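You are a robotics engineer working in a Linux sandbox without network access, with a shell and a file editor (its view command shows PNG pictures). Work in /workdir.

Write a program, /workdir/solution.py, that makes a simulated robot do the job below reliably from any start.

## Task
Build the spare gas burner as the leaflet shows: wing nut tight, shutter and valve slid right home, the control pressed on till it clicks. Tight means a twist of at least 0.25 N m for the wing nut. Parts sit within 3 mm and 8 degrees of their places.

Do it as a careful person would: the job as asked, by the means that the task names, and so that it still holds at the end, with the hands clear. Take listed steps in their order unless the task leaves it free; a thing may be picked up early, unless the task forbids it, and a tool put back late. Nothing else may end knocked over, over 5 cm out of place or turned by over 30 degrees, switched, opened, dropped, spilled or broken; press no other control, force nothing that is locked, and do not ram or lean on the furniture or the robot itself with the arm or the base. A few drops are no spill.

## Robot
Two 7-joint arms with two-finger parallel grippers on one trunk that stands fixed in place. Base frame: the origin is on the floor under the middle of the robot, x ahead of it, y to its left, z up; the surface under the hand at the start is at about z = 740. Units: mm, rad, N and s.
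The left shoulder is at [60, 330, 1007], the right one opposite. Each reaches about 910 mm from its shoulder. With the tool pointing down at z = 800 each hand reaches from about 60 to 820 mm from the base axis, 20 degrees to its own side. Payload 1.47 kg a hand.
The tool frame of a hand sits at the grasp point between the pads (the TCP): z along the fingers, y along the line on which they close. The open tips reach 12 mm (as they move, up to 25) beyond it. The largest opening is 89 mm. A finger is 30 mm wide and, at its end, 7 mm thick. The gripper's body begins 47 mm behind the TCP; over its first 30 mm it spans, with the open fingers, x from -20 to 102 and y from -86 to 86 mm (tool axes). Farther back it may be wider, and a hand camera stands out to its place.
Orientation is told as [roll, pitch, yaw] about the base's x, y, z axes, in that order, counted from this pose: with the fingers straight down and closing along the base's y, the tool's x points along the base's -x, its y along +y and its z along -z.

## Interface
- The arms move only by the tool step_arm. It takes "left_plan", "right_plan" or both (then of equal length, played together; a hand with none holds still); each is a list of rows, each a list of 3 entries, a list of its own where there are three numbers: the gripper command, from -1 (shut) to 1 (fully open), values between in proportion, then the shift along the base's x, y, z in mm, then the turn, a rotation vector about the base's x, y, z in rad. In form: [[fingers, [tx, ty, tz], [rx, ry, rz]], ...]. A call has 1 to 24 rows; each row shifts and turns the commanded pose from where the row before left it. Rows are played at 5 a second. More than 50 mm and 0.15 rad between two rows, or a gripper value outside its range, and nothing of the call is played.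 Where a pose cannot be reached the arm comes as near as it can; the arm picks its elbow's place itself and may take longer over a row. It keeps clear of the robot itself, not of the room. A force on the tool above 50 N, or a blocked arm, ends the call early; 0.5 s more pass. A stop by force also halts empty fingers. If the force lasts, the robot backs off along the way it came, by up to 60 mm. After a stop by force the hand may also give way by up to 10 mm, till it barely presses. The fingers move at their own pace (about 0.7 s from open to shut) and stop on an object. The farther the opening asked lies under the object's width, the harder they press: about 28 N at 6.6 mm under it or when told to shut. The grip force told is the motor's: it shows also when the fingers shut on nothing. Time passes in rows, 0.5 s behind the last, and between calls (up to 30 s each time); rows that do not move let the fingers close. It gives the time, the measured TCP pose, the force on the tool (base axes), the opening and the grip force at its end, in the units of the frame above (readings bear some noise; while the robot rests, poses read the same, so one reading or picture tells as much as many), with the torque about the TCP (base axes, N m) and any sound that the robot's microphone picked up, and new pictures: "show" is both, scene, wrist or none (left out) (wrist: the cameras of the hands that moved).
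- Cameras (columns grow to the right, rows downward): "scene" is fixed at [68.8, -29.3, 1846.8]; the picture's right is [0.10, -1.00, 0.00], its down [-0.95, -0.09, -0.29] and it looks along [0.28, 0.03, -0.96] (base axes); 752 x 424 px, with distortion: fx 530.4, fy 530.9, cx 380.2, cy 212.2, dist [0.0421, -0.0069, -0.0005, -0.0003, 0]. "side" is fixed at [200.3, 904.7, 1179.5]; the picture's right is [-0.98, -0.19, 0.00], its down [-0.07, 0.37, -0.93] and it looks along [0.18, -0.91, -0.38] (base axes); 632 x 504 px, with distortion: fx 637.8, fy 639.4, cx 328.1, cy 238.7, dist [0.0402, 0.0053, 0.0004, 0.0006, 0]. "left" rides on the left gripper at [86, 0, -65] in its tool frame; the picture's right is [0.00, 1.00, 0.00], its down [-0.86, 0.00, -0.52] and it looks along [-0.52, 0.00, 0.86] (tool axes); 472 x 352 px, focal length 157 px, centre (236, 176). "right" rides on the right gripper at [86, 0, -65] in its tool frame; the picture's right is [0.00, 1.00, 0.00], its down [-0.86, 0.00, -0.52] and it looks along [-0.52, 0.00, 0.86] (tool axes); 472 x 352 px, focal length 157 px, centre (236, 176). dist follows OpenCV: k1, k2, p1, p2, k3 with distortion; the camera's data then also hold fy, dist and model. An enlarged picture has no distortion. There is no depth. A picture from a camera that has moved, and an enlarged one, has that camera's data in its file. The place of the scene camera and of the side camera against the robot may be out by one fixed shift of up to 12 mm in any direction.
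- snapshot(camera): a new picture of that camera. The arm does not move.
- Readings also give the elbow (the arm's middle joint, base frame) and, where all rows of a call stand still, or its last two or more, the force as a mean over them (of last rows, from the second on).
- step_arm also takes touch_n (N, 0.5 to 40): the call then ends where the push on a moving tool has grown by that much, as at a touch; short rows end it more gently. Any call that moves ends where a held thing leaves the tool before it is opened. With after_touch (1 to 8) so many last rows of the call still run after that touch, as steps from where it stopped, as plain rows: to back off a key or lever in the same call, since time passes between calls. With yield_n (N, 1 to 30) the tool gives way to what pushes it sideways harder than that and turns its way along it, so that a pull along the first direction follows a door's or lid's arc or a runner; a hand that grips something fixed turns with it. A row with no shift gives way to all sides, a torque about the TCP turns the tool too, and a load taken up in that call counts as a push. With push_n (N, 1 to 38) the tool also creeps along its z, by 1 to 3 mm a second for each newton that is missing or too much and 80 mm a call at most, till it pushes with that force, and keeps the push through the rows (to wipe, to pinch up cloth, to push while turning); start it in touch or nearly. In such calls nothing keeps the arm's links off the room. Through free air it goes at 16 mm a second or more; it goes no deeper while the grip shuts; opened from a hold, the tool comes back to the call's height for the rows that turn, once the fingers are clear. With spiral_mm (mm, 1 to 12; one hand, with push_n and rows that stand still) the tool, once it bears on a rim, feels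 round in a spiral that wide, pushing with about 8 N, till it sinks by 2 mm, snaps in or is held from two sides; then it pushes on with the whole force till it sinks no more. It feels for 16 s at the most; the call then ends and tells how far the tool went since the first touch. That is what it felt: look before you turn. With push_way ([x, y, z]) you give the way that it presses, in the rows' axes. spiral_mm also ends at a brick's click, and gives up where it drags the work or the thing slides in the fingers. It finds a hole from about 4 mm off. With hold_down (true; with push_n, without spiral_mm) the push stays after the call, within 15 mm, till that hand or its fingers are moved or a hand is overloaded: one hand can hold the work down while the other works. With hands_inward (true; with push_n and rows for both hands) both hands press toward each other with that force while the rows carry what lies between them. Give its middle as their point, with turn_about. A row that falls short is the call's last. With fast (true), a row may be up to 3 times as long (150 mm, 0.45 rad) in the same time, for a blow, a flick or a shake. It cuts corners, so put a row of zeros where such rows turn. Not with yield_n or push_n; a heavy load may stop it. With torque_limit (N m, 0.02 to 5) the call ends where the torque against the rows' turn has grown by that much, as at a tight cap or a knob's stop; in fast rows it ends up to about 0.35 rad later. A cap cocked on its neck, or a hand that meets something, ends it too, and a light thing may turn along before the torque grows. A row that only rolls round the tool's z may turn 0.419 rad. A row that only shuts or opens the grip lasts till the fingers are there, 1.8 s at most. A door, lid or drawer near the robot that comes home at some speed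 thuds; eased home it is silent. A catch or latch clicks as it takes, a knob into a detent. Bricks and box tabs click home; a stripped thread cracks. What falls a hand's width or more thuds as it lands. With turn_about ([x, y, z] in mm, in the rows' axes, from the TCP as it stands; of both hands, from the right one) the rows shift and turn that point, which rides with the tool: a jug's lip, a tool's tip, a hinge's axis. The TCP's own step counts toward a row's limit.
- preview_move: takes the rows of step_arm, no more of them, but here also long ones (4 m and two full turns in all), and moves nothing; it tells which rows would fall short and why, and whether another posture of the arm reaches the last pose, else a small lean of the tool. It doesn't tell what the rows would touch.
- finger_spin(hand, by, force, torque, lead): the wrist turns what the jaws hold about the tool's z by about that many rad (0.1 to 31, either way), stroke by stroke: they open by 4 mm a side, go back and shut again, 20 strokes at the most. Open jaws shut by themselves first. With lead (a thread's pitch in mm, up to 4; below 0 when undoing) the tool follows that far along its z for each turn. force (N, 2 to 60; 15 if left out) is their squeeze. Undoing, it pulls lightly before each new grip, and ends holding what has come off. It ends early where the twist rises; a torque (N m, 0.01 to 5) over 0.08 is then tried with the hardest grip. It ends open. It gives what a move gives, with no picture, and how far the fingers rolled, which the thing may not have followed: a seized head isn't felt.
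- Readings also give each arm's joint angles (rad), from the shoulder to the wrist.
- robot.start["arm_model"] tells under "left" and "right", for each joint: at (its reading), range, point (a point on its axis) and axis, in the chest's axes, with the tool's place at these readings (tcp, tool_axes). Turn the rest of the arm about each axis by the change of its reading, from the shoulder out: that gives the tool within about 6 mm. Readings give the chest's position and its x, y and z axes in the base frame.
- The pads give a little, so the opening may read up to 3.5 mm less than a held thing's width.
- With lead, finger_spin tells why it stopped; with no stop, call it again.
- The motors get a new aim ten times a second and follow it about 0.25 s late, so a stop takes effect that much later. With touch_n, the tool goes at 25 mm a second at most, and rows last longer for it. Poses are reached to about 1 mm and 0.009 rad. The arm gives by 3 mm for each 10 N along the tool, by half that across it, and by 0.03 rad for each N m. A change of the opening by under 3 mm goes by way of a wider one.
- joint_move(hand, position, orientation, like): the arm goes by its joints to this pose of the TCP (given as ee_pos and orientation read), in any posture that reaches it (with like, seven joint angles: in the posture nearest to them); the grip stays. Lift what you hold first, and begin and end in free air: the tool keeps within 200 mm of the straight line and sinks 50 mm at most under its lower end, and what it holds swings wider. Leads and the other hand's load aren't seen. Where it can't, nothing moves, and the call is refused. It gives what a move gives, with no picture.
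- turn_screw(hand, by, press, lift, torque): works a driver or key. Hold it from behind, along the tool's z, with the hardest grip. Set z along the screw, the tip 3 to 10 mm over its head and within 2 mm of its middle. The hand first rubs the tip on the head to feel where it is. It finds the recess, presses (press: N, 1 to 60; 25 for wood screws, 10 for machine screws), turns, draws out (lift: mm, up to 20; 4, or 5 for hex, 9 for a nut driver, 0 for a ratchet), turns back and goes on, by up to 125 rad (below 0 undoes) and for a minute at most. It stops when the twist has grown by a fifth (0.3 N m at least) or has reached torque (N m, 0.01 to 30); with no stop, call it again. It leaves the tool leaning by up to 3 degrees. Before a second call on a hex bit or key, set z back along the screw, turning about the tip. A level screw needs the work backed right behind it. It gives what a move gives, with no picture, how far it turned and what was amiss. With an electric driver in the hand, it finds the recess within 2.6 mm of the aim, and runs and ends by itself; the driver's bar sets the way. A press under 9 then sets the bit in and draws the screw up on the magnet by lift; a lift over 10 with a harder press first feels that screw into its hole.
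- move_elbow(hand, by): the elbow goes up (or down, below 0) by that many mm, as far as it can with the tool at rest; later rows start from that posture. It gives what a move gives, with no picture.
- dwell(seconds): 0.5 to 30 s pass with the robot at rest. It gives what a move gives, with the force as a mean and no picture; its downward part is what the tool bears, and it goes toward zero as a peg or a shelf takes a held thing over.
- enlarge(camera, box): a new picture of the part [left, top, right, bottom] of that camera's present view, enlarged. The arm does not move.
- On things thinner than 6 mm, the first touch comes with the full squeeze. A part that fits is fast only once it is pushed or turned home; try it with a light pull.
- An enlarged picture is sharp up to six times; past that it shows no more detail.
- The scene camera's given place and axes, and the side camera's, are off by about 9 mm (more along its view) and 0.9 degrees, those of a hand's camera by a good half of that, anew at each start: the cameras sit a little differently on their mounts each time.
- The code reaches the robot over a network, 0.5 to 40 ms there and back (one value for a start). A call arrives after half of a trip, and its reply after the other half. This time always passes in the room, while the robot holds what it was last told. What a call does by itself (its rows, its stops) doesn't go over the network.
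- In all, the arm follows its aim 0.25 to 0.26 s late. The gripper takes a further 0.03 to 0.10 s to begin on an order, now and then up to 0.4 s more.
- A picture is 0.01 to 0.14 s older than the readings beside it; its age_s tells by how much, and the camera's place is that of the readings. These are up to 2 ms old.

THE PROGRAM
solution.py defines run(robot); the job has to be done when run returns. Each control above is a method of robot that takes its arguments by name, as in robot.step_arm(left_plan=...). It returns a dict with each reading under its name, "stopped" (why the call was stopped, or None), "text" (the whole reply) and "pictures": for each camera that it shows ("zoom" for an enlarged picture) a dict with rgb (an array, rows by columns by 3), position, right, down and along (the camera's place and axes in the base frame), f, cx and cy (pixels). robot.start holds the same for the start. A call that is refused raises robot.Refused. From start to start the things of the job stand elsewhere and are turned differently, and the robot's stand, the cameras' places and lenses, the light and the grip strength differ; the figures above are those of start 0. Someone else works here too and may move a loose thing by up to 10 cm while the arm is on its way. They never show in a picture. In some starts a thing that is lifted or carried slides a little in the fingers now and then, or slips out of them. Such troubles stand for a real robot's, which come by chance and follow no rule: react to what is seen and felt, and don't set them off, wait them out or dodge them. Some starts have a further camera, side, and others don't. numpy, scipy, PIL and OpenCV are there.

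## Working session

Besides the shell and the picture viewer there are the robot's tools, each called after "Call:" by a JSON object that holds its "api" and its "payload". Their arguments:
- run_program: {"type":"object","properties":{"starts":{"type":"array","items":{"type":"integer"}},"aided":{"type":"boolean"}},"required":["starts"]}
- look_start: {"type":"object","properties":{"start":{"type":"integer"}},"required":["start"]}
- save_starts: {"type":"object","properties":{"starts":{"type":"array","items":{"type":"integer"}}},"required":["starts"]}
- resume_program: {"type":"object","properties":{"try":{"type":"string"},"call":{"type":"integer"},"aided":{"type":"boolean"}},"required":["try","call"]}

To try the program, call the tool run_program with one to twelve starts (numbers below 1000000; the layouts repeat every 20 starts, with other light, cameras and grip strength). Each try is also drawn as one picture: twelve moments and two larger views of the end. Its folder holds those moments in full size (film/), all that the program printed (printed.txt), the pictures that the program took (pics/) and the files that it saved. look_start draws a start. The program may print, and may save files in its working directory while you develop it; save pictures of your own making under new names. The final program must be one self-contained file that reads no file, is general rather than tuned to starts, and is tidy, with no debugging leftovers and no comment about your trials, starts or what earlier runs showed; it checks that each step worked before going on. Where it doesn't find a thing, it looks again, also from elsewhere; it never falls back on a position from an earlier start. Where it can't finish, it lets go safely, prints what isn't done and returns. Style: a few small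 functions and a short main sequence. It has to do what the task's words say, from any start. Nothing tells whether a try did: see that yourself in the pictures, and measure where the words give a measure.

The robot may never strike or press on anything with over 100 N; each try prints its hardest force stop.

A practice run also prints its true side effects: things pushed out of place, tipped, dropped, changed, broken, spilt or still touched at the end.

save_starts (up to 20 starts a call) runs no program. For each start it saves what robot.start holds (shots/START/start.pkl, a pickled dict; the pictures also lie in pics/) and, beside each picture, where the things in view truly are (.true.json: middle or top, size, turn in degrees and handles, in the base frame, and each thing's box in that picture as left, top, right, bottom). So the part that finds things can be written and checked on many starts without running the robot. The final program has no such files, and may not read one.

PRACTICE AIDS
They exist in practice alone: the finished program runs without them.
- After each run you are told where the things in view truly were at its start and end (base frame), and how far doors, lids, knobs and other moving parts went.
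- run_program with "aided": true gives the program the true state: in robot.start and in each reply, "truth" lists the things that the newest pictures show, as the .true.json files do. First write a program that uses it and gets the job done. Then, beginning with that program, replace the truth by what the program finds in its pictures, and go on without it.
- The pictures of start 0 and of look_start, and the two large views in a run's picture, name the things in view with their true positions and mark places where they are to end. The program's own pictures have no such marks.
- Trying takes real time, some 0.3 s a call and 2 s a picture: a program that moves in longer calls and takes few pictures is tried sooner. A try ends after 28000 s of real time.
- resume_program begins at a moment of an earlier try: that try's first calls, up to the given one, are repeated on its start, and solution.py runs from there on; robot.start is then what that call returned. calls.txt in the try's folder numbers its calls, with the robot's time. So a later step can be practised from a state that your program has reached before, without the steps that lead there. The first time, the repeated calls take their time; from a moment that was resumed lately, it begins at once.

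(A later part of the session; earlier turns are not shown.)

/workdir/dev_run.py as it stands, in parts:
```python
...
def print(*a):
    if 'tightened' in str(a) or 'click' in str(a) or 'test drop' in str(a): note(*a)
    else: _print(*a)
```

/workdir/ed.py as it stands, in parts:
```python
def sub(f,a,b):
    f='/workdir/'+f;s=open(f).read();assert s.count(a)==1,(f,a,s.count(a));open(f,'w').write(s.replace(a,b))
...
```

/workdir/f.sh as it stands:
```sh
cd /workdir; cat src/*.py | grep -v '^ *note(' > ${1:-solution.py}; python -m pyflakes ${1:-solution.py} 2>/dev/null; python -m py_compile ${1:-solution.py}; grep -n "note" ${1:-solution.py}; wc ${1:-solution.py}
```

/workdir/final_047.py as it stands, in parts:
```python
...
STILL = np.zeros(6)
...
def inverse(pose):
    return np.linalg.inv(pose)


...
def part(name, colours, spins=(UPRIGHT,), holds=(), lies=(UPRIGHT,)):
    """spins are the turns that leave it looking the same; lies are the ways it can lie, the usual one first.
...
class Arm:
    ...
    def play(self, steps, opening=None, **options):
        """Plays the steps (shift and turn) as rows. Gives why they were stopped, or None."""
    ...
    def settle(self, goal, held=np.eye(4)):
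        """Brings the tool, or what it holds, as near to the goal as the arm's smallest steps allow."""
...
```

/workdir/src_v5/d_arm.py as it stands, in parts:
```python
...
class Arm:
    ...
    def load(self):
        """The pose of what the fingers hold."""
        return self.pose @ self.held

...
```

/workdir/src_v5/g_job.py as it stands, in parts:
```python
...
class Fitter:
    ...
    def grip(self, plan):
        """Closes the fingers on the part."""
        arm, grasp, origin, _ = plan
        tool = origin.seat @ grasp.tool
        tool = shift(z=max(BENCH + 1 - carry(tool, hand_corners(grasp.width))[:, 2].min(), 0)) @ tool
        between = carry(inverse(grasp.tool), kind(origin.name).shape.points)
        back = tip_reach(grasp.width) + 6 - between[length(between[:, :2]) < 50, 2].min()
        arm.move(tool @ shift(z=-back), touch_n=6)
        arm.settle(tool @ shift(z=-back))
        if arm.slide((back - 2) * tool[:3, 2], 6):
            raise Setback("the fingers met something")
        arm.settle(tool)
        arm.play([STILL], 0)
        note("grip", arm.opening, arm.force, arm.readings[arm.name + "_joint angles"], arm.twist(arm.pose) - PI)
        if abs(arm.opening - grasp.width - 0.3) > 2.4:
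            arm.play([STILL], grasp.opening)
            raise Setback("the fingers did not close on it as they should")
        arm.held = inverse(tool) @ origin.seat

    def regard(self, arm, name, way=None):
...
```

```bash
cd /workdir && python - <<'P'
from ed import *
G='src/g_job.py'
sub(G,'''        """Closes the fingers on the part."""''','''        """Closes the fingers on the part; they shut fully only once it is felt, or their tips could meet the bench."""''')
sub(G,'''        arm.settle(tool)
        arm.play([STILL], 0)
''','''        arm.settle(tool)
        arm.play([STILL], max(grasp.width - 8, 0))
''')
sub(G,'''        arm.held = inverse(tool) @ origin.seat
''','''        arm.play([STILL], 0)
        arm.held = inverse(tool) @ origin.seat
''')
P
sh f.sh && awk 'length>120{print FNR": "$0}' solution.py; python -c "import solution"; diff final_047.py solution.py
```

```text
 1416  9120 73381 solution.py
1192c1192
<         """Closes the fingers on the part."""
---
>         """Closes the fingers on the part; they shut fully only once it is felt, or their tips could meet the bench."""
1203c1203
<         arm.play([STILL], 0)
---
>         arm.play([STILL], max(grasp.width - 8, 0))
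1206a1207
>         arm.play([STILL], 0)
```

Call:
{"api": "run_program", "payload": {"starts": [324,325,326,327,328,329,330,331,332,333,334,335]}}

```text
start 324: the program ran to its end; ended at 883 s after 657 calls; force stops 0; side effects: none; picture: runs/052_start324/film.png
truly, at the start (base frame, mm): burner stand middle [551.0, 66.0, 798.0], turned -98.0 degrees; drip pan middle [419.0, -384.0, 747.0], turned 2.0 degrees; burner casting middle [330.0, 120.0, 760.0], turned -91.0 degrees; flame ring middle [598.0, -170.0, 749.0], turned -91.0 degrees; burner cap middle [573.0, -332.0, 747.0], turned 10.0 degrees; wind shield middle [556.0, 373.0, 770.0], turned 38.0 degrees; gas valve middle [405.0, -146.0, 769.0], turned -121.0 degrees; air shutter middle [344.0, -24.0, 761.0], turned -38.0 degrees; pot support middle [335.0, 395.0, 793.0], turned -175.0 degrees; pot support middle [339.0, 352.0, 793.0], turned -175.0 degrees; pot support middle [343.0, 308.0, 793.0], turned -175.0 degrees; pot support middle [346.0, 264.0, 793.0], turned -175.0 degrees; wing nut middle [393.0, -225.0, 749.0], turned 17.0 degrees; gas control middle [339.0, -139.0, 749.0], turned -74.0 degrees; support holder middle [332.0, 329.0, 760.0], turned -85.0 degrees; shutter rest middle [344.0, -24.0, 745.0], turned -128.0 degrees
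truly, at the end (base frame, mm): burner stand middle [551.0, 66.0, 798.0], turned -98.0 degrees; drip pan middle [558.0, 116.0, 787.0], turned 126.0 degrees; burner casting middle [552.0, 69.0, 803.0], turned -98.0 degrees; flame ring middle [558.0, 117.0, 824.0], turned -22.0 degrees; burner cap middle [558.0, 117.0, 840.0], turned 53.0 degrees; wind shield middle [558.0, 117.0, 810.0], turned -99.0 degrees; gas valve middle [538.0, -32.0, 809.0], turned -98.0 degrees; air shutter middle [541.0, -5.0, 808.0], turned -98.0 degrees; pot support middle [490.0, 66.0, 827.0], turned -143.0 degrees; pot support middle [507.0, 184.0, 827.0], turned 127.0 degrees; pot support middle [626.0, 168.0, 827.0], turned 37.0 degrees; pot support middle [609.0, 49.0, 827.0], turned -53.0 degrees; wing nut middle [558.0, 116.0, 856.0], turned 50.0 degrees; gas control middle [538.0, -32.0, 836.0], turned -24.0 degrees; support holder middle [331.0, 329.0, 760.0], turned -85.0 degrees
cap: it slipped out of the fingers
wing nut: tightened with 0.46 N m
control: heard it click
The burner is built.

start 325: the program ran to its end; ended at 888 s after 684 calls; force stops 0; side effects: none; picture: runs/052_start325/film.png
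truly, at the start (base frame, mm): burner stand middle [474.0, 3.0, 798.0], turned -86.0 degrees; drip pan middle [339.0, -344.0, 747.0], turned 1.0 degrees; burner casting middle [308.0, 75.0, 760.0], turned -91.0 degrees; flame ring middle [547.0, -257.0, 749.0], turned 3.0 degrees; burner cap middle [478.0, -399.0, 747.0], turned 171.0 degrees; wind shield middle [537.0, 381.0, 770.0], turned -105.0 degrees; gas valve middle [356.0, -203.0, 769.0], turned -102.0 degrees; air shutter middle [313.0, -99.0, 761.0], turned -33.0 degrees; pot support middle [295.0, 366.0, 793.0], turned -159.0 degrees; pot support middle [311.0, 325.0, 793.0], turned -159.0 degrees; pot support middle [327.0, 284.0, 793.0], turned -159.0 degrees; pot support middle [342.0, 243.0, 793.0], turned -159.0 degrees; wing nut middle [468.0, -195.0, 749.0], turned 151.0 degrees; gas control middle [276.0, -237.0, 749.0], turned -111.0 degrees; support holder middle [311.0, 301.0, 760.0], turned -69.0 degrees; shutter rest middle [313.0, -99.0, 745.0], turned -123.0 degrees
truly, at the end (base frame, mm): burner stand middle [474.0, 3.0, 798.0], turned -86.0 degrees; drip pan middle [470.0, 54.0, 787.0], turned 21.0 degrees; burner casting middle [473.0, 6.0, 803.0], turned -86.0 degrees; flame ring middle [469.0, 55.0, 824.0], turned 77.0 degrees; burner cap middle [470.0, 54.0, 840.0], turned -145.0 degrees; wind shield middle [469.0, 55.0, 810.0], turned -85.0 degrees; gas valve middle [481.0, -95.0, 809.0], turned -86.0 degrees; air shutter middle [479.0, -69.0, 808.0], turned -172.0 degrees; pot support middle [414.0, -10.0, 827.0], turned -131.0 degrees; pot support middle [405.0, 109.0, 827.0], turned 139.0 degrees; pot support middle [525.0, 118.0, 827.0], turned 49.0 degrees; pot support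 middle [534.0, -1.0, 827.0], turned -41.0 degrees; wing nut middle [470.0, 54.0, 856.0], turned -138.0 degrees; gas control middle [481.0, -96.0, 836.0], turned -40.0 degrees; support holder middle [309.0, 300.0, 760.0], turned -69.0 degrees
wing nut: tightened with 0.43 N m
control: heard it click
The burner is built.

start 326: the program ran to its end; ended at 883 s after 666 calls; force stops 0; side effects: none; picture: runs/052_start326/film.png
truly, at the start (base frame, mm): burner stand middle [584.0, -54.0, 798.0], turned -88.0 degrees; drip pan middle [498.0, -359.0, 747.0], turned -97.0 degrees; burner casting middle [415.0, 8.0, 760.0], turned -88.0 degrees; flame ring middle [686.0, -270.0, 749.0], turned 94.0 degrees; burner cap middle [719.0, -468.0, 747.0], turned 8.0 degrees; wind shield middle [660.0, 276.0, 770.0], turned -17.0 degrees; gas valve middle [426.0, -193.0, 769.0], turned -55.0 degrees; air shutter middle [450.0, -120.0, 761.0], turned 0.0 degrees; pot support middle [438.0, 292.0, 793.0], turned -175.0 degrees; pot support middle [442.0, 248.0, 793.0], turned -175.0 degrees; pot support middle [445.0, 204.0, 793.0], turned -175.0 degrees; pot support middle [449.0, 161.0, 793.0], turned -175.0 degrees; wing nut middle [730.0, -173.0, 749.0], turned 63.0 degrees; gas control middle [388.0, -270.0, 749.0], turned 92.0 degrees; support holder middle [435.0, 226.0, 760.0], turned -85.0 degrees; shutter rest middle [450.0, -120.0, 745.0], turned -90.0 degrees
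truly, at the end (base frame, mm): burner stand middle [584.0, -54.0, 798.0], turned -88.0 degrees; drip pan middle [583.0, -3.0, 787.0], turned -113.0 degrees; burner casting middle [584.0, -51.0, 803.0], turned -88.0 degrees; flame ring middle [583.0, -2.0, 824.0], turned 179.0 degrees; burner cap middle [583.0, -2.0, 840.0], turned 46.0 degrees; wind shield middle [583.0, -3.0, 810.0], turned -89.0 degrees; gas valve middle [587.0, -153.0, 809.0], turned -88.0 degrees; air shutter middle [586.0, -126.0, 808.0], turned -179.0 degrees; pot support middle [524.0, -65.0, 827.0], turned -133.0 degrees; pot support middle [521.0, 55.0, 827.0], turned 137.0 degrees; pot support middle [641.0, 58.0, 827.0], turned 47.0 degrees; pot support middle [644.0, -61.0, 827.0], turned -43.0 degrees; wing nut middle [583.0, -3.0, 856.0], turned 50.0 degrees; gas control middle [587.0, -153.0, 836.0], turned 168.0 degrees; support holder middle [435.0, 225.0, 760.0], turned -86.0 degrees
cap: it slipped out of the fingers
wing nut: tightened with 0.45 N m
control: heard it click
The burner is built.

start 327: the program ran to its end; ended at 885 s after 679 calls; force stops 0; side effects: none; picture: runs/052_start327/film.png
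truly, at the start (base frame, mm): burner stand middle [553.0, -89.0, 798.0], turned -86.0 degrees; drip pan middle [418.0, -506.0, 747.0], turned -81.0 degrees; burner casting middle [339.0, 57.0, 760.0], turned 62.0 degrees; flame ring middle [648.0, -367.0, 749.0], turned -161.0 degrees; burner cap middle [525.0, -341.0, 747.0], turned 123.0 degrees; wind shield middle [557.0, 303.0, 770.0], turned -112.0 degrees; gas valve middle [406.0, -210.0, 769.0], turned 77.0 degrees; air shutter middle [336.0, -168.0, 761.0], turned -22.0 degrees; pot support middle [383.0, 331.0, 793.0], turned 173.0 degrees; pot support middle [378.0, 287.0, 793.0], turned 173.0 degrees; pot support middle [372.0, 244.0, 793.0], turned 173.0 degrees; pot support middle [367.0, 200.0, 793.0], turned 173.0 degrees; wing nut middle [397.0, -357.0, 749.0], turned -102.0 degrees; gas control middle [400.0, -281.0, 749.0], turned -33.0 degrees; shutter rest middle [336.0, -168.0, 745.0], turned -112.0 degrees; support holder middle [366.0, 267.0, 760.0], turned -97.0 degrees
truly, at the end (base frame, mm): burner stand middle [553.0, -89.0, 798.0], turned -86.0 degrees; drip pan middle [548.0, -38.0, 787.0], turned -68.0 degrees; burner casting middle [552.0, -86.0, 803.0], turned -86.0 degrees; flame ring middle [549.0, -38.0, 824.0], turned -109.0 degrees; burner cap middle [549.0, -39.0, 840.0], turned 125.0 degrees; wind shield middle [548.0, -38.0, 810.0], turned -85.0 degrees; gas valve middle [561.0, -188.0, 809.0], turned -85.0 degrees; air shutter middle [558.0, -161.0, 808.0], turned -122.0 degrees; pot support middle [493.0, -103.0, 827.0], turned -131.0 degrees; pot support middle [484.0, 16.0, 827.0], turned 139.0 degrees; pot support middle [604.0, 26.0, 827.0], turned 49.0 degrees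; pot support middle [613.0, -94.0, 827.0], turned -41.0 degrees; wing nut middle [549.0, -38.0, 856.0], turned -125.0 degrees; gas control middle [561.0, -188.0, 836.0], turned 34.0 degrees; support holder middle [364.0, 266.0, 760.0], turned -96.0 degrees
wing nut: tightened with 0.45 N m
control: heard it click
The burner is built.

start 328: the program ran to its end; ended at 938 s after 693 calls; force stops 0; side effects: none; picture: runs/052_start328/film.png
truly, at the start (base frame, mm): burner stand middle [537.0, 40.0, 798.0], turned -90.0 degrees; drip pan middle [389.0, -273.0, 747.0], turned -92.0 degrees; burner casting middle [361.0, 116.0, 760.0], turned 74.0 degrees; flame ring middle [646.0, -278.0, 749.0], turned 177.0 degrees; burner cap middle [525.0, -293.0, 747.0], turned 114.0 degrees; wind shield middle [574.0, 311.0, 770.0], turned -116.0 degrees; gas valve middle [370.0, -155.0, 769.0], turned 33.0 degrees; air shutter middle [388.0, -25.0, 761.0], turned -17.0 degrees; pot support middle [417.0, 471.0, 793.0], turned 153.0 degrees; pot support middle [398.0, 432.0, 793.0], turned 153.0 degrees; pot support middle [378.0, 392.0, 793.0], turned 153.0 degrees; pot support middle [358.0, 353.0, 793.0], turned 153.0 degrees; wing nut middle [510.0, -149.0, 749.0], turned -56.0 degrees; gas control middle [290.0, -255.0, 749.0], turned -16.0 degrees; shutter rest middle [388.0, -25.0, 745.0], turned -107.0 degrees; support holder middle [380.0, 416.0, 760.0], turned -117.0 degrees
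truly, at the end (base frame, mm): burner stand middle [537.0, 40.0, 798.0], turned -90.0 degrees; drip pan middle [537.0, 90.0, 787.0], turned -153.0 degrees; burner casting middle [538.0, 43.0, 803.0], turned -90.0 degrees; flame ring middle [538.0, 92.0, 824.0], turned 167.0 degrees; burner cap middle [537.0, 92.0, 840.0], turned 149.0 degrees; wind shield middle [538.0, 91.0, 810.0], turned -90.0 degrees; gas valve middle [538.0, -59.0, 809.0], turned -90.0 degrees; air shutter middle [537.0, -33.0, 808.0], turned -43.0 degrees; pot support middle [477.0, 31.0, 827.0], turned -135.0 degrees; pot support middle [477.0, 151.0, 827.0], turned 135.0 degrees; pot support middle [597.0, 151.0, 827.0], turned 45.0 degrees; pot support middle [597.0, 31.0, 827.0], turned -45.0 degrees; wing nut middle [537.0, 91.0, 856.0], turned 46.0 degrees; gas control middle [538.0, -59.0, 836.0], turned 57.0 degrees; support holder middle [379.0, 416.0, 760.0], turned -117.0 degrees
flame ring: it is not where it was seen before
wing nut: tightened with 0.43 N m
control: heard it click
The burner is built.

start 329: the program ran to its end; ended at 1136 s after 802 calls; force stops 0; side effects: none; picture: runs/052_start329/film.png
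truly, at the start (base frame, mm): burner stand middle [503.0, 32.0, 798.0], turned -86.0 degrees; drip pan middle [338.0, -300.0, 747.0], turned 72.0 degrees; burner casting middle [260.0, 170.0, 760.0], turned -106.0 degrees; flame ring middle [509.0, -182.0, 749.0], turned -84.0 degrees; burner cap middle [533.0, -303.0, 747.0], turned 75.0 degrees; wind shield middle [576.0, 328.0, 770.0], turned -19.0 degrees; gas valve middle [295.0, -91.0, 769.0], turned 38.0 degrees; air shutter middle [289.0, 39.0, 761.0], turned -2.0 degrees; pot support middle [290.0, 437.0, 793.0], turned -159.0 degrees; pot support middle [306.0, 396.0, 793.0], turned -159.0 degrees; pot support middle [322.0, 355.0, 793.0], turned -159.0 degrees; pot support middle [338.0, 314.0, 793.0], turned -159.0 degrees; wing nut middle [346.0, -173.0, 749.0], turned -81.0 degrees; gas control middle [278.0, -180.0, 749.0], turned -25.0 degrees; support holder middle [306.0, 372.0, 760.0], turned -69.0 degrees; shutter rest middle [289.0, 39.0, 745.0], turned -92.0 degrees
truly, at the end (base frame, mm): burner stand middle [503.0, 32.0, 798.0], turned -86.0 degrees; drip pan middle [499.0, 82.0, 787.0], turned 76.0 degrees; burner casting middle [503.0, 34.0, 803.0], turned -86.0 degrees; flame ring middle [500.0, 83.0, 824.0], turned -34.0 degrees; burner cap middle [500.0, 83.0, 840.0], turned 108.0 degrees; wind shield middle [499.0, 83.0, 810.0], turned -86.0 degrees; gas valve middle [511.0, -67.0, 809.0], turned -86.0 degrees; air shutter middle [508.0, -41.0, 808.0], turned -174.0 degrees; pot support middle [444.0, 18.0, 827.0], turned -131.0 degrees; pot support middle [435.0, 137.0, 827.0], turned 139.0 degrees; pot support middle [555.0, 146.0, 828.0], turned 49.0 degrees; pot support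 middle [563.0, 26.0, 827.0], turned -41.0 degrees; wing nut middle [499.0, 82.0, 856.0], turned -130.0 degrees; gas control middle [511.0, -68.0, 836.0], turned 36.0 degrees; support holder middle [304.0, 371.0, 760.0], turned -69.0 degrees
cap: the fingers did not close on it as they should
wing nut: tightened with 0.48 N m
wind shield: it slipped out of the fingers
control: heard it click
pot support 1: it slipped out of the fingers
pot support 1: it slipped out of the fingers
pot support 4: it slipped out of the fingers
The burner is built.

start 330: the program ran to its end; ended at 922 s after 697 calls; force stops 0; side effects: none; picture: runs/052_start330/film.png
truly, at the start (base frame, mm): burner stand middle [502.0, 70.0, 798.0], turned -90.0 degrees; drip pan middle [318.0, -400.0, 747.0], turned -3.0 degrees; burner casting middle [315.0, 220.0, 760.0], turned -110.0 degrees; flame ring middle [561.0, -208.0, 749.0], turned -68.0 degrees; burner cap middle [469.0, -358.0, 747.0], turned -19.0 degrees; wind shield middle [537.0, 366.0, 770.0], turned -89.0 degrees; gas valve middle [350.0, -113.0, 769.0], turned 159.0 degrees; air shutter middle [274.0, -6.0, 761.0], turned 1.0 degrees; pot support middle [385.0, 478.0, 793.0], turned 152.0 degrees; pot support middle [364.0, 439.0, 793.0], turned 152.0 degrees; pot support middle [344.0, 400.0, 793.0], turned 152.0 degrees; pot support middle [324.0, 361.0, 793.0], turned 152.0 degrees; wing nut middle [348.0, -175.0, 749.0], turned 84.0 degrees; gas control middle [410.0, -259.0, 749.0], turned -110.0 degrees; shutter rest middle [274.0, -6.0, 745.0], turned -89.0 degrees; leaflet middle [743.0, 16.0, 873.0], turned -89.0 degrees
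truly, at the end (base frame, mm): burner stand middle [502.0, 70.0, 798.0], turned -90.0 degrees; drip pan middle [502.0, 121.0, 787.0], turned 18.0 degrees; burner casting middle [502.0, 72.0, 803.0], turned -90.0 degrees; flame ring middle [503.0, 121.0, 824.0], turned -27.0 degrees; burner cap middle [502.0, 121.0, 840.0], turned 61.0 degrees; wind shield middle [502.0, 120.0, 810.0], turned -90.0 degrees; gas valve middle [502.0, -30.0, 809.0], turned -90.0 degrees; air shutter middle [502.0, -3.0, 808.0], turned -180.0 degrees; pot support middle [442.0, 60.0, 827.0], turned -135.0 degrees; pot support middle [442.0, 181.0, 827.0], turned 135.0 degrees; pot support middle [562.0, 180.0, 827.0], turned 45.0 degrees; pot support middle [561.0, 60.0, 827.0], turned -45.0 degrees; wing nut middle [502.0, 120.0, 856.0], turned 48.0 degrees; gas control middle [502.0, -30.0, 836.0], turned -34.0 degrees; support holder middle [345.0, 422.0, 760.0], turned -118.0 degrees
cap: the fingers did not close on it as they should
wing nut: tightened with 0.44 N m
control: heard it click
The burner is built.

start 331: the program ran to its end; ended at 1019 s after 737 calls; force stops 0; side effects: none; picture: runs/052_start331/film.png
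truly, at the start (base frame, mm): burner stand middle [486.0, -14.0, 798.0], turned -97.0 degrees; drip pan middle [463.0, -408.0, 747.0], turned -119.0 degrees; burner casting middle [307.0, 128.0, 760.0], turned -86.0 degrees; flame ring middle [574.0, -256.0, 749.0], turned -79.0 degrees; burner cap middle [606.0, -443.0, 747.0], turned 89.0 degrees; wind shield middle [579.0, 358.0, 770.0], turned 93.0 degrees; gas valve middle [267.0, -149.0, 769.0], turned 114.0 degrees; air shutter middle [301.0, -70.0, 761.0], turned -4.0 degrees; pot support middle [368.0, 422.0, 793.0], turned -163.0 degrees; pot support middle [381.0, 380.0, 793.0], turned -163.0 degrees; pot support middle [394.0, 338.0, 793.0], turned -163.0 degrees; pot support middle [407.0, 295.0, 793.0], turned -163.0 degrees; wing nut middle [480.0, -266.0, 749.0], turned 98.0 degrees; gas control middle [328.0, -252.0, 749.0], turned -25.0 degrees; shutter rest middle [301.0, -70.0, 745.0], turned -94.0 degrees; support holder middle [379.0, 356.0, 760.0], turned -73.0 degrees
truly, at the end (base frame, mm): burner stand middle [486.0, -13.0, 798.0], turned -97.0 degrees; drip pan middle [493.0, 37.0, 787.0], turned -52.0 degrees; burner casting middle [486.0, -11.0, 803.0], turned -97.0 degrees; flame ring middle [491.0, 37.0, 824.0], turned 27.0 degrees; burner cap middle [492.0, 38.0, 840.0], turned 132.0 degrees; wind shield middle [493.0, 37.0, 810.0], turned -97.0 degrees; gas valve middle [475.0, -112.0, 809.0], turned -97.0 degrees; air shutter middle [477.0, -86.0, 808.0], turned 161.0 degrees; pot support middle [426.0, -16.0, 827.0], turned -142.0 degrees; pot support middle [440.0, 104.0, 827.0], turned 128.0 degrees; pot support middle [559.0, 89.0, 827.0], turned 38.0 degrees; pot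 support middle [545.0, -30.0, 827.0], turned -52.0 degrees; wing nut middle [492.0, 37.0, 856.0], turned 38.0 degrees; gas control middle [474.0, -112.0, 836.0], turned 39.0 degrees; support holder middle [379.0, 356.0, 760.0], turned -73.0 degrees
flame ring: it slipped out of the fingers
cap: the fingers did not close on it as they should
wing nut: tightened with 0.45 N m
control: heard it click
pot support 4: it slipped out of the fingers
The burner is built.

start 332: the program ran to its end; ended at 941 s after 678 calls; force stops 0; side effects: none; picture: runs/052_start332/film.png
truly, at the start (base frame, mm): burner stand middle [508.0, -53.0, 798.0], turned -85.0 degrees; drip pan middle [336.0, -483.0, 747.0], turned -94.0 degrees; burner casting middle [317.0, -26.0, 760.0], turned -84.0 degrees; flame ring middle [476.0, -308.0, 749.0], turned -124.0 degrees; burner cap middle [550.0, -529.0, 747.0], turned -147.0 degrees; wind shield middle [490.0, 280.0, 770.0], turned 69.0 degrees; gas valve middle [333.0, -282.0, 769.0], turned -86.0 degrees; air shutter middle [325.0, -163.0, 761.0], turned -12.0 degrees; pot support middle [332.0, 246.0, 793.0], turned 171.0 degrees; pot support middle [325.0, 202.0, 793.0], turned 171.0 degrees; pot support middle [318.0, 159.0, 793.0], turned 171.0 degrees; pot support middle [311.0, 115.0, 793.0], turned 171.0 degrees; wing nut middle [394.0, -329.0, 749.0], turned 85.0 degrees; gas control middle [289.0, -361.0, 749.0], turned -63.0 degrees; shutter rest middle [325.0, -163.0, 745.0], turned -102.0 degrees; support holder middle [313.0, 182.0, 760.0], turned -99.0 degrees
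truly, at the end (base frame, mm): burner stand middle [508.0, -53.0, 798.0], turned -85.0 degrees; drip pan middle [504.0, -2.0, 787.0], turned -25.0 degrees; burner casting middle [507.0, -50.0, 803.0], turned -86.0 degrees; flame ring middle [503.0, -1.0, 824.0], turned -43.0 degrees; burner cap middle [504.0, -1.0, 840.0], turned -100.0 degrees; wind shield middle [504.0, -3.0, 810.0], turned -85.0 degrees; gas valve middle [516.0, -152.0, 809.0], turned -86.0 degrees; air shutter middle [513.0, -125.0, 808.0], turned -93.0 degrees; pot support middle [449.0, -67.0, 827.0], turned -130.0 degrees; pot support middle [439.0, 53.0, 827.0], turned 140.0 degrees; pot support middle [558.0, 63.0, 827.0], turned 50.0 degrees; pot support middle [568.0, -57.0, 827.0], turned -40.0 degrees; wing nut middle [504.0, -2.0, 856.0], turned 48.0 degrees; gas control middle [516.0, -152.0, 836.0], turned 31.0 degrees
casting: it slipped out of the fingers
wing nut: tightened with 0.47 N m
control: heard it click
The burner is built.

start 333: the program ran to its end; ended at 894 s after 653 calls; force stops 0; side effects: none; picture: runs/052_start333/film.png
truly, at the start (base frame, mm): burner stand middle [500.0, 53.0, 798.0], turned 90.0 degrees; drip pan middle [310.0, -329.0, 747.0], turned -99.0 degrees; burner casting middle [330.0, 175.0, 760.0], turned -85.0 degrees; flame ring middle [499.0, -175.0, 749.0], turned 7.0 degrees; burner cap middle [540.0, -351.0, 747.0], turned -48.0 degrees; wind shield middle [556.0, 387.0, 770.0], turned 143.0 degrees; gas valve middle [358.0, -10.0, 769.0], turned -98.0 degrees; air shutter middle [298.0, 43.0, 761.0], turned 19.0 degrees; pot support middle [352.0, 441.0, 793.0], turned -178.0 degrees; pot support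 middle [353.0, 397.0, 793.0], turned -178.0 degrees; pot support middle [354.0, 353.0, 793.0], turned -178.0 degrees; pot support middle [355.0, 309.0, 793.0], turned -178.0 degrees; wing nut middle [347.0, -108.0, 749.0], turned -170.0 degrees; gas control middle [370.0, -173.0, 749.0], turned -10.0 degrees; shutter rest middle [298.0, 43.0, 745.0], turned -71.0 degrees; support holder middle [345.0, 374.0, 760.0], turned -88.0 degrees
truly, at the end (base frame, mm): burner stand middle [500.0, 53.0, 798.0], turned 90.0 degrees; drip pan middle [500.0, 3.0, 787.0], turned 78.0 degrees; burner casting middle [501.0, 51.0, 803.0], turned 90.0 degrees; flame ring middle [501.0, 3.0, 824.0], turned 33.0 degrees; burner cap middle [500.0, 2.0, 840.0], turned 0.0 degrees; wind shield middle [501.0, 2.0, 810.0], turned 89.0 degrees; gas valve middle [501.0, 153.0, 809.0], turned 90.0 degrees; air shutter middle [500.0, 126.0, 808.0], turned -4.0 degrees; pot support middle [560.0, 63.0, 827.0], turned 45.0 degrees; pot support middle [559.0, -58.0, 827.0], turned -45.0 degrees; pot support middle [440.0, -57.0, 827.0], turned -135.0 degrees; pot support middle [440.0, 63.0, 828.0], turned 135.0 degrees; wing nut middle [500.0, 3.0, 856.0], turned -134.0 degrees; gas control middle [501.0, 153.0, 836.0], turned 60.0 degrees; support holder middle [343.0, 374.0, 760.0], turned -89.0 degrees
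drip pan: it slipped out of the fingers
wing nut: tightened with 0.45 N m
control: heard it click
The burner is built.

start 334: the program ran to its end; ended at 1035 s after 783 calls; force stops 0; side effects: none; picture: runs/052_start334/film.png
truly, at the start (base frame, mm): burner stand middle [502.0, 40.0, 798.0], turned -88.0 degrees; drip pan middle [291.0, -339.0, 747.0], turned -93.0 degrees; burner casting middle [320.0, 120.0, 760.0], turned -72.0 degrees; flame ring middle [489.0, -207.0, 749.0], turned 174.0 degrees; burner cap middle [465.0, -409.0, 747.0], turned 111.0 degrees; wind shield middle [476.0, 324.0, 770.0], turned 178.0 degrees; gas valve middle [381.0, -217.0, 769.0], turned 139.0 degrees; air shutter middle [303.0, -108.0, 761.0], turned 7.0 degrees; pot support middle [343.0, 427.0, 793.0], turned 180.0 degrees; pot support middle [343.0, 383.0, 793.0], turned 180.0 degrees; pot support middle [343.0, 339.0, 793.0], turned 180.0 degrees; pot support middle [343.0, 295.0, 793.0], turned 180.0 degrees; wing nut middle [419.0, -300.0, 749.0], turned 110.0 degrees; gas control middle [364.0, -123.0, 749.0], turned -72.0 degrees; shutter rest middle [303.0, -108.0, 745.0], turned -83.0 degrees; support holder middle [334.0, 361.0, 760.0], turned -90.0 degrees
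truly, at the end (base frame, mm): burner stand middle [502.0, 40.0, 798.0], turned -88.0 degrees; drip pan middle [499.0, 90.0, 787.0], turned -112.0 degrees; burner casting middle [503.0, 42.0, 803.0], turned -88.0 degrees; flame ring middle [501.0, 90.0, 824.0], turned -178.0 degrees; burner cap middle [500.0, 91.0, 840.0], turned 172.0 degrees; wind shield middle [501.0, 91.0, 810.0], turned -87.0 degrees; gas valve middle [506.0, -59.0, 809.0], turned -88.0 degrees; air shutter middle [505.0, -33.0, 808.0], turned -178.0 degrees; pot support middle [443.0, 28.0, 827.0], turned -133.0 degrees; pot support middle [438.0, 148.0, 827.0], turned 137.0 degrees; pot support middle [558.0, 153.0, 827.0], turned 47.0 degrees; pot support middle [563.0, 33.0, 827.0], turned -43.0 degrees; wing nut middle [500.0, 90.0, 856.0], turned -131.0 degrees; gas control middle [506.0, -60.0, 836.0], turned 0.0 degrees; support holder middle [330.0, 359.0, 760.0], turned -90.0 degrees
flame ring: it slipped out of the fingers
flame ring: no hand can take it as it lies
cap: the fingers did not close on it as they should
wing nut: tightened with 0.49 N m
control: heard it click
The burner is built.

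start 335: the program ran to its end; ended at 834 s after 607 calls; force stops 0; side effects: none; picture: runs/052_start335/film.png
truly, at the start (base frame, mm): burner stand middle [545.0, -69.0, 798.0], turned -91.0 degrees; drip pan middle [373.0, -443.0, 747.0], turned -157.0 degrees; burner casting middle [338.0, 28.0, 760.0], turned -94.0 degrees; flame ring middle [597.0, -283.0, 749.0], turned -112.0 degrees; burner cap middle [552.0, -511.0, 747.0], turned -149.0 degrees; wind shield middle [588.0, 215.0, 770.0], turned 170.0 degrees; gas valve middle [401.0, -184.0, 769.0], turned -90.0 degrees; air shutter middle [399.0, -107.0, 761.0], turned 24.0 degrees; pot support middle [356.0, 295.0, 793.0], turned 171.0 degrees; pot support middle [349.0, 252.0, 793.0], turned 171.0 degrees; pot support middle [342.0, 209.0, 793.0], turned 171.0 degrees; pot support middle [335.0, 165.0, 793.0], turned 171.0 degrees; wing nut middle [483.0, -311.0, 749.0], turned -78.0 degrees; gas control middle [359.0, -262.0, 749.0], turned -34.0 degrees; shutter rest middle [399.0, -107.0, 745.0], turned -66.0 degrees; support holder middle [337.0, 232.0, 760.0], turned -99.0 degrees
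truly, at the end (base frame, mm): burner stand middle [545.0, -69.0, 798.0], turned -91.0 degrees; drip pan middle [547.0, -19.0, 787.0], turned -103.0 degrees; burner casting middle [545.0, -67.0, 803.0], turned -92.0 degrees; flame ring middle [546.0, -18.0, 824.0], turned -22.0 degrees; burner cap middle [547.0, -18.0, 840.0], turned -106.0 degrees; wind shield middle [547.0, -17.0, 810.0], turned -92.0 degrees; gas valve middle [543.0, -168.0, 809.0], turned -91.0 degrees; air shutter middle [544.0, -142.0, 808.0], turned -179.0 degrees; pot support middle [485.0, -77.0, 827.0], turned -136.0 degrees; pot support middle [488.0, 43.0, 827.0], turned 134.0 degrees; pot support middle [608.0, 40.0, 827.0], turned 44.0 degrees; pot support middle [605.0, -79.0, 827.0], turned -46.0 degrees; wing nut middle [546.0, -18.0, 856.0], turned 44.0 degrees; gas control middle [543.0, -168.0, 836.0], turned 36.0 degrees; support holder middle [335.0, 232.0, 760.0], turned -99.0 degrees
wing nut: tightened with 0.49 N m
control: heard it click
The burner is built.
```

```bash
cd /workdir && cp solution.py final_052.py && for s in 329 330; do sed -n '170,225p' runs/052_start$s/calls.txt | awk '{printf "%s:%.1f:%s ", $1,$2-p,substr($4,1,1);p=$2}'; echo; echo; done; cat > solution.py <<'P'
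def run(robot):
    s=robot.start
    print({k:s[k] for k in s if k.startswith('right_') and 'elbow' not in k},s.get('stopped'))
    for _ in range(2):
        s=robot.dwell(seconds=0.5);print(s['right_width'],s['right_grasp_force'])
P
```

```text
170:258.3:s 171:0.7:s 172:0.7:s 173:0.7:s 174:1.8:s 175:0.7:s 176:1.1:s 177:0.7:s 178:1.2:s 179:1.7:s 180:3.1:s 181:2.4:s 182:0.0:e 183:0.5:e 184:1.6:s 185:0.7:s 186:1.7:s 187:0.0:e 188:1.4:s 189:0.0:e 190:3.2:s 191:0.0:e 192:0.1:e 193:1.4:s 194:3.5:s 195:3.5:s 196:0.0:e 197:2.8:s 198:0.7:s 199:1.3:s 200:0.8:s 201:0.9:s 202:0.9:s 203:1.9:s 204:4.1:s 205:1.0:s 206:0.0:e 207:1.0:s 208:3.0:s 209:0.9:s 210:0.0:e 211:1.1:s 212:2.9:s 213:0.9:s 214:0.0:e 215:1.1:s 216:2.9:s 217:0.9:s 218:0.1:e 219:7.3:s 220:4.3:s 221:3.4:s 222:0.0:e 223:2.8:s 224:1.4:s 225:0.7:s 

170:239.2:s 171:5.4:s 172:0.0:e 173:1.4:s 174:0.0:e 175:3.2:s 176:0.0:e 177:0.1:e 178:1.4:s 179:4.3:s 180:0.9:s 181:0.8:j 182:1.1:s 183:3.9:s 184:4.4:s 185:0.0:e 186:2.7:s 187:0.9:s 188:1.1:s 189:0.7:s 190:0.7:s 191:0.7:s 192:0.7:s 193:1.8:s 194:0.9:s 195:1.4:s 196:0.7:s 197:1.2:s 198:1.6:s 199:3.7:s 200:2.3:s 201:0.1:e 202:0.4:e 203:1.4:s 204:0.7:s 205:0.8:s 206:0.7:s 207:0.7:s 208:1.4:s 209:0.0:e 210:1.2:s 211:0.7:s 212:0.8:s 213:0.7:s 214:0.7:s 215:0.7:s 216:1.4:s 217:0.0:e 218:1.4:s 219:0.0:e 220:3.1:s 221:0.1:e 222:0.1:e 223:1.4:s 224:4.2:s 225:3.3:s 
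```

Call:
{"api": "resume_program", "payload": {"try": "052_start329", "call": 201}}

```text
start 329: the program ran to its end; ended at 299 s after 2 calls; force stops 0; side effects: none; picture: runs/053_start329/film.png
truly, at the start (base frame, mm): burner stand middle [503.0, 32.0, 798.0], turned -86.0 degrees; drip pan middle [338.0, -300.0, 747.0], turned 72.0 degrees; burner casting middle [260.0, 170.0, 760.0], turned -106.0 degrees; flame ring middle [509.0, -182.0, 749.0], turned -84.0 degrees; burner cap middle [533.0, -303.0, 747.0], turned 75.0 degrees; wind shield middle [576.0, 328.0, 770.0], turned -19.0 degrees; gas valve middle [295.0, -91.0, 769.0], turned 38.0 degrees; air shutter middle [289.0, 39.0, 761.0], turned -2.0 degrees; pot support middle [290.0, 437.0, 793.0], turned -159.0 degrees; pot support middle [306.0, 396.0, 793.0], turned -159.0 degrees; pot support middle [322.0, 355.0, 793.0], turned -159.0 degrees; pot support middle [338.0, 314.0, 793.0], turned -159.0 degrees; wing nut middle [346.0, -173.0, 749.0], turned -81.0 degrees; gas control middle [278.0, -180.0, 749.0], turned -25.0 degrees; support holder middle [306.0, 372.0, 760.0], turned -69.0 degrees; shutter rest middle [289.0, 39.0, 745.0], turned -92.0 degrees
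truly, at the end (base frame, mm): burner stand middle [503.0, 32.0, 798.0], turned -86.0 degrees; drip pan middle [499.0, 82.0, 787.0], turned 76.0 degrees; burner casting middle [503.0, 34.0, 803.0], turned -86.0 degrees; flame ring middle [500.0, 83.0, 825.0], turned -34.0 degrees; burner cap middle [485.0, -250.0, 747.0], turned 74.0 degrees; wind shield middle [576.0, 328.0, 770.0], turned -19.0 degrees; gas valve middle [295.0, -91.0, 769.0], turned 38.0 degrees; air shutter middle [289.0, 39.0, 761.0], turned -2.0 degrees; pot support middle [290.0, 437.0, 793.0], turned -159.0 degrees; pot support middle [306.0, 396.0, 793.0], turned -159.0 degrees; pot support middle [322.0, 355.0, 793.0], turned -159.0 degrees; pot support middle [338.0, 314.0, 793.0], turned -159.0 degrees; wing nut middle [346.0, -173.0, 749.0], turned -81.0 degrees; gas control middle [278.0, -180.0, 749.0], turned -25.0 degrees; support holder middle [306.0, 372.0, 760.0], turned -69.0 degrees; leaflet middle [743.0, -2.0, 873.0], turned -87.0 degrees
{'right_ee_pos': [533.3, -303.2, 770.1], 'right_orientation': [0.007, -0.002, -2.929], 'right_wrist_force': [-0.6, 0.5, -0.5], 'right_mean force': [-0.19, 0.15, -0.18], 'right_torque': [0.03, 0.01, -0.01], 'right_width': 19.1, 'right_grasp_force': 0.2, 'right_joint angles': [-0.335, 0.377, 0.387, 2.222, -0.267, 0.586, 0.04]} None
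19.1 0.1
19.1 0.0
```

```bash
cd /workdir && cp final_052.py solution.py && cmp solution.py runs/052_start335/solution.py && echo same && python - <<'P'
import glob,json,cv2,numpy as np
for s in (329,330,331,334):
    out=[]
    for f in sorted(glob.glob(f'/workdir/runs/052_start{s}/pics/*_zoom.json')):
        j=json.load(open(f));im=cv2.imread(f[:-4]+'png');h,w=im.shape[:2]
        p,a=np.array(j['position']),np.array(j['along'])
        if im[h//4:3*h//4,w//3:2*w//3].mean()<80 and im[:h//12].mean()>110 and im[h//3:h//2,:w//12].mean()>110 and abs(p[2]-900)<4:
            r=a+np.array(j['right'])*(w/2-j['cx'])/j['f']+np.array(j['down'])*(h/2-j['cy'])/j['f']
            out.append((f.split('/')[-1][:3],(p+r*(745-p[2])/r[2]).round()[:2].tolist()))
    print(s,out)
P
grep -n "note\|open(\|truth\|pickle\|start[0-9]" solution.py; tail -n 16 solution.py
```

```text
same
329 [('224', [541.0, -303.0]), ('252', [491.0, -249.0]), ('478', [500.0, 37.0])]
330 [('257', [476.0, -352.0]), ('290', [481.0, -418.0]), ('551', [488.0, -154.0]), ('572', [408.0, -252.0])]
331 [('268', [614.0, -441.0]), ('304', [561.0, -402.0])]
334 [('343', [473.0, -408.0]), ('374', [535.0, -366.0]), ('651', [506.0, -181.0]), ('672', [363.0, -121.0])]
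            with contextlib.suppress(*self.troubles):
                self.park(arm)


def run(robot):
    fitter, left = Fitter(robot), list(STEPS)
    try:
        fitter.get_ready()
        while left:
            fitter.mount(left[0])
            left.pop(0)
    except (Defeat, *fitter.troubles) as trouble:
        print(f"Stopped: {trouble}.")
    finally:
        fitter.finish()
        print(f"Not done: {', '.join(step.name for step in left)}." if left else "The burner is built.")
```

View /workdir/runs/052_start329/film/11_1136s.png

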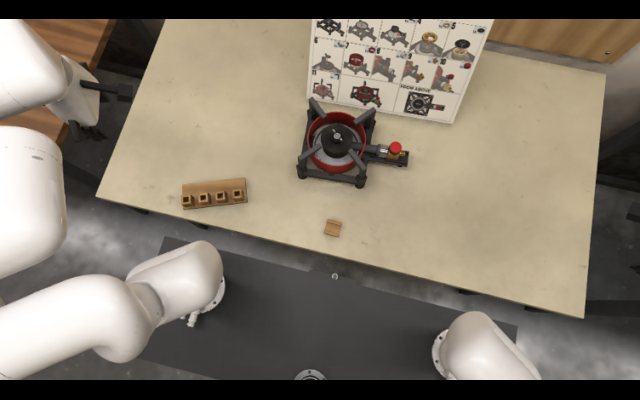

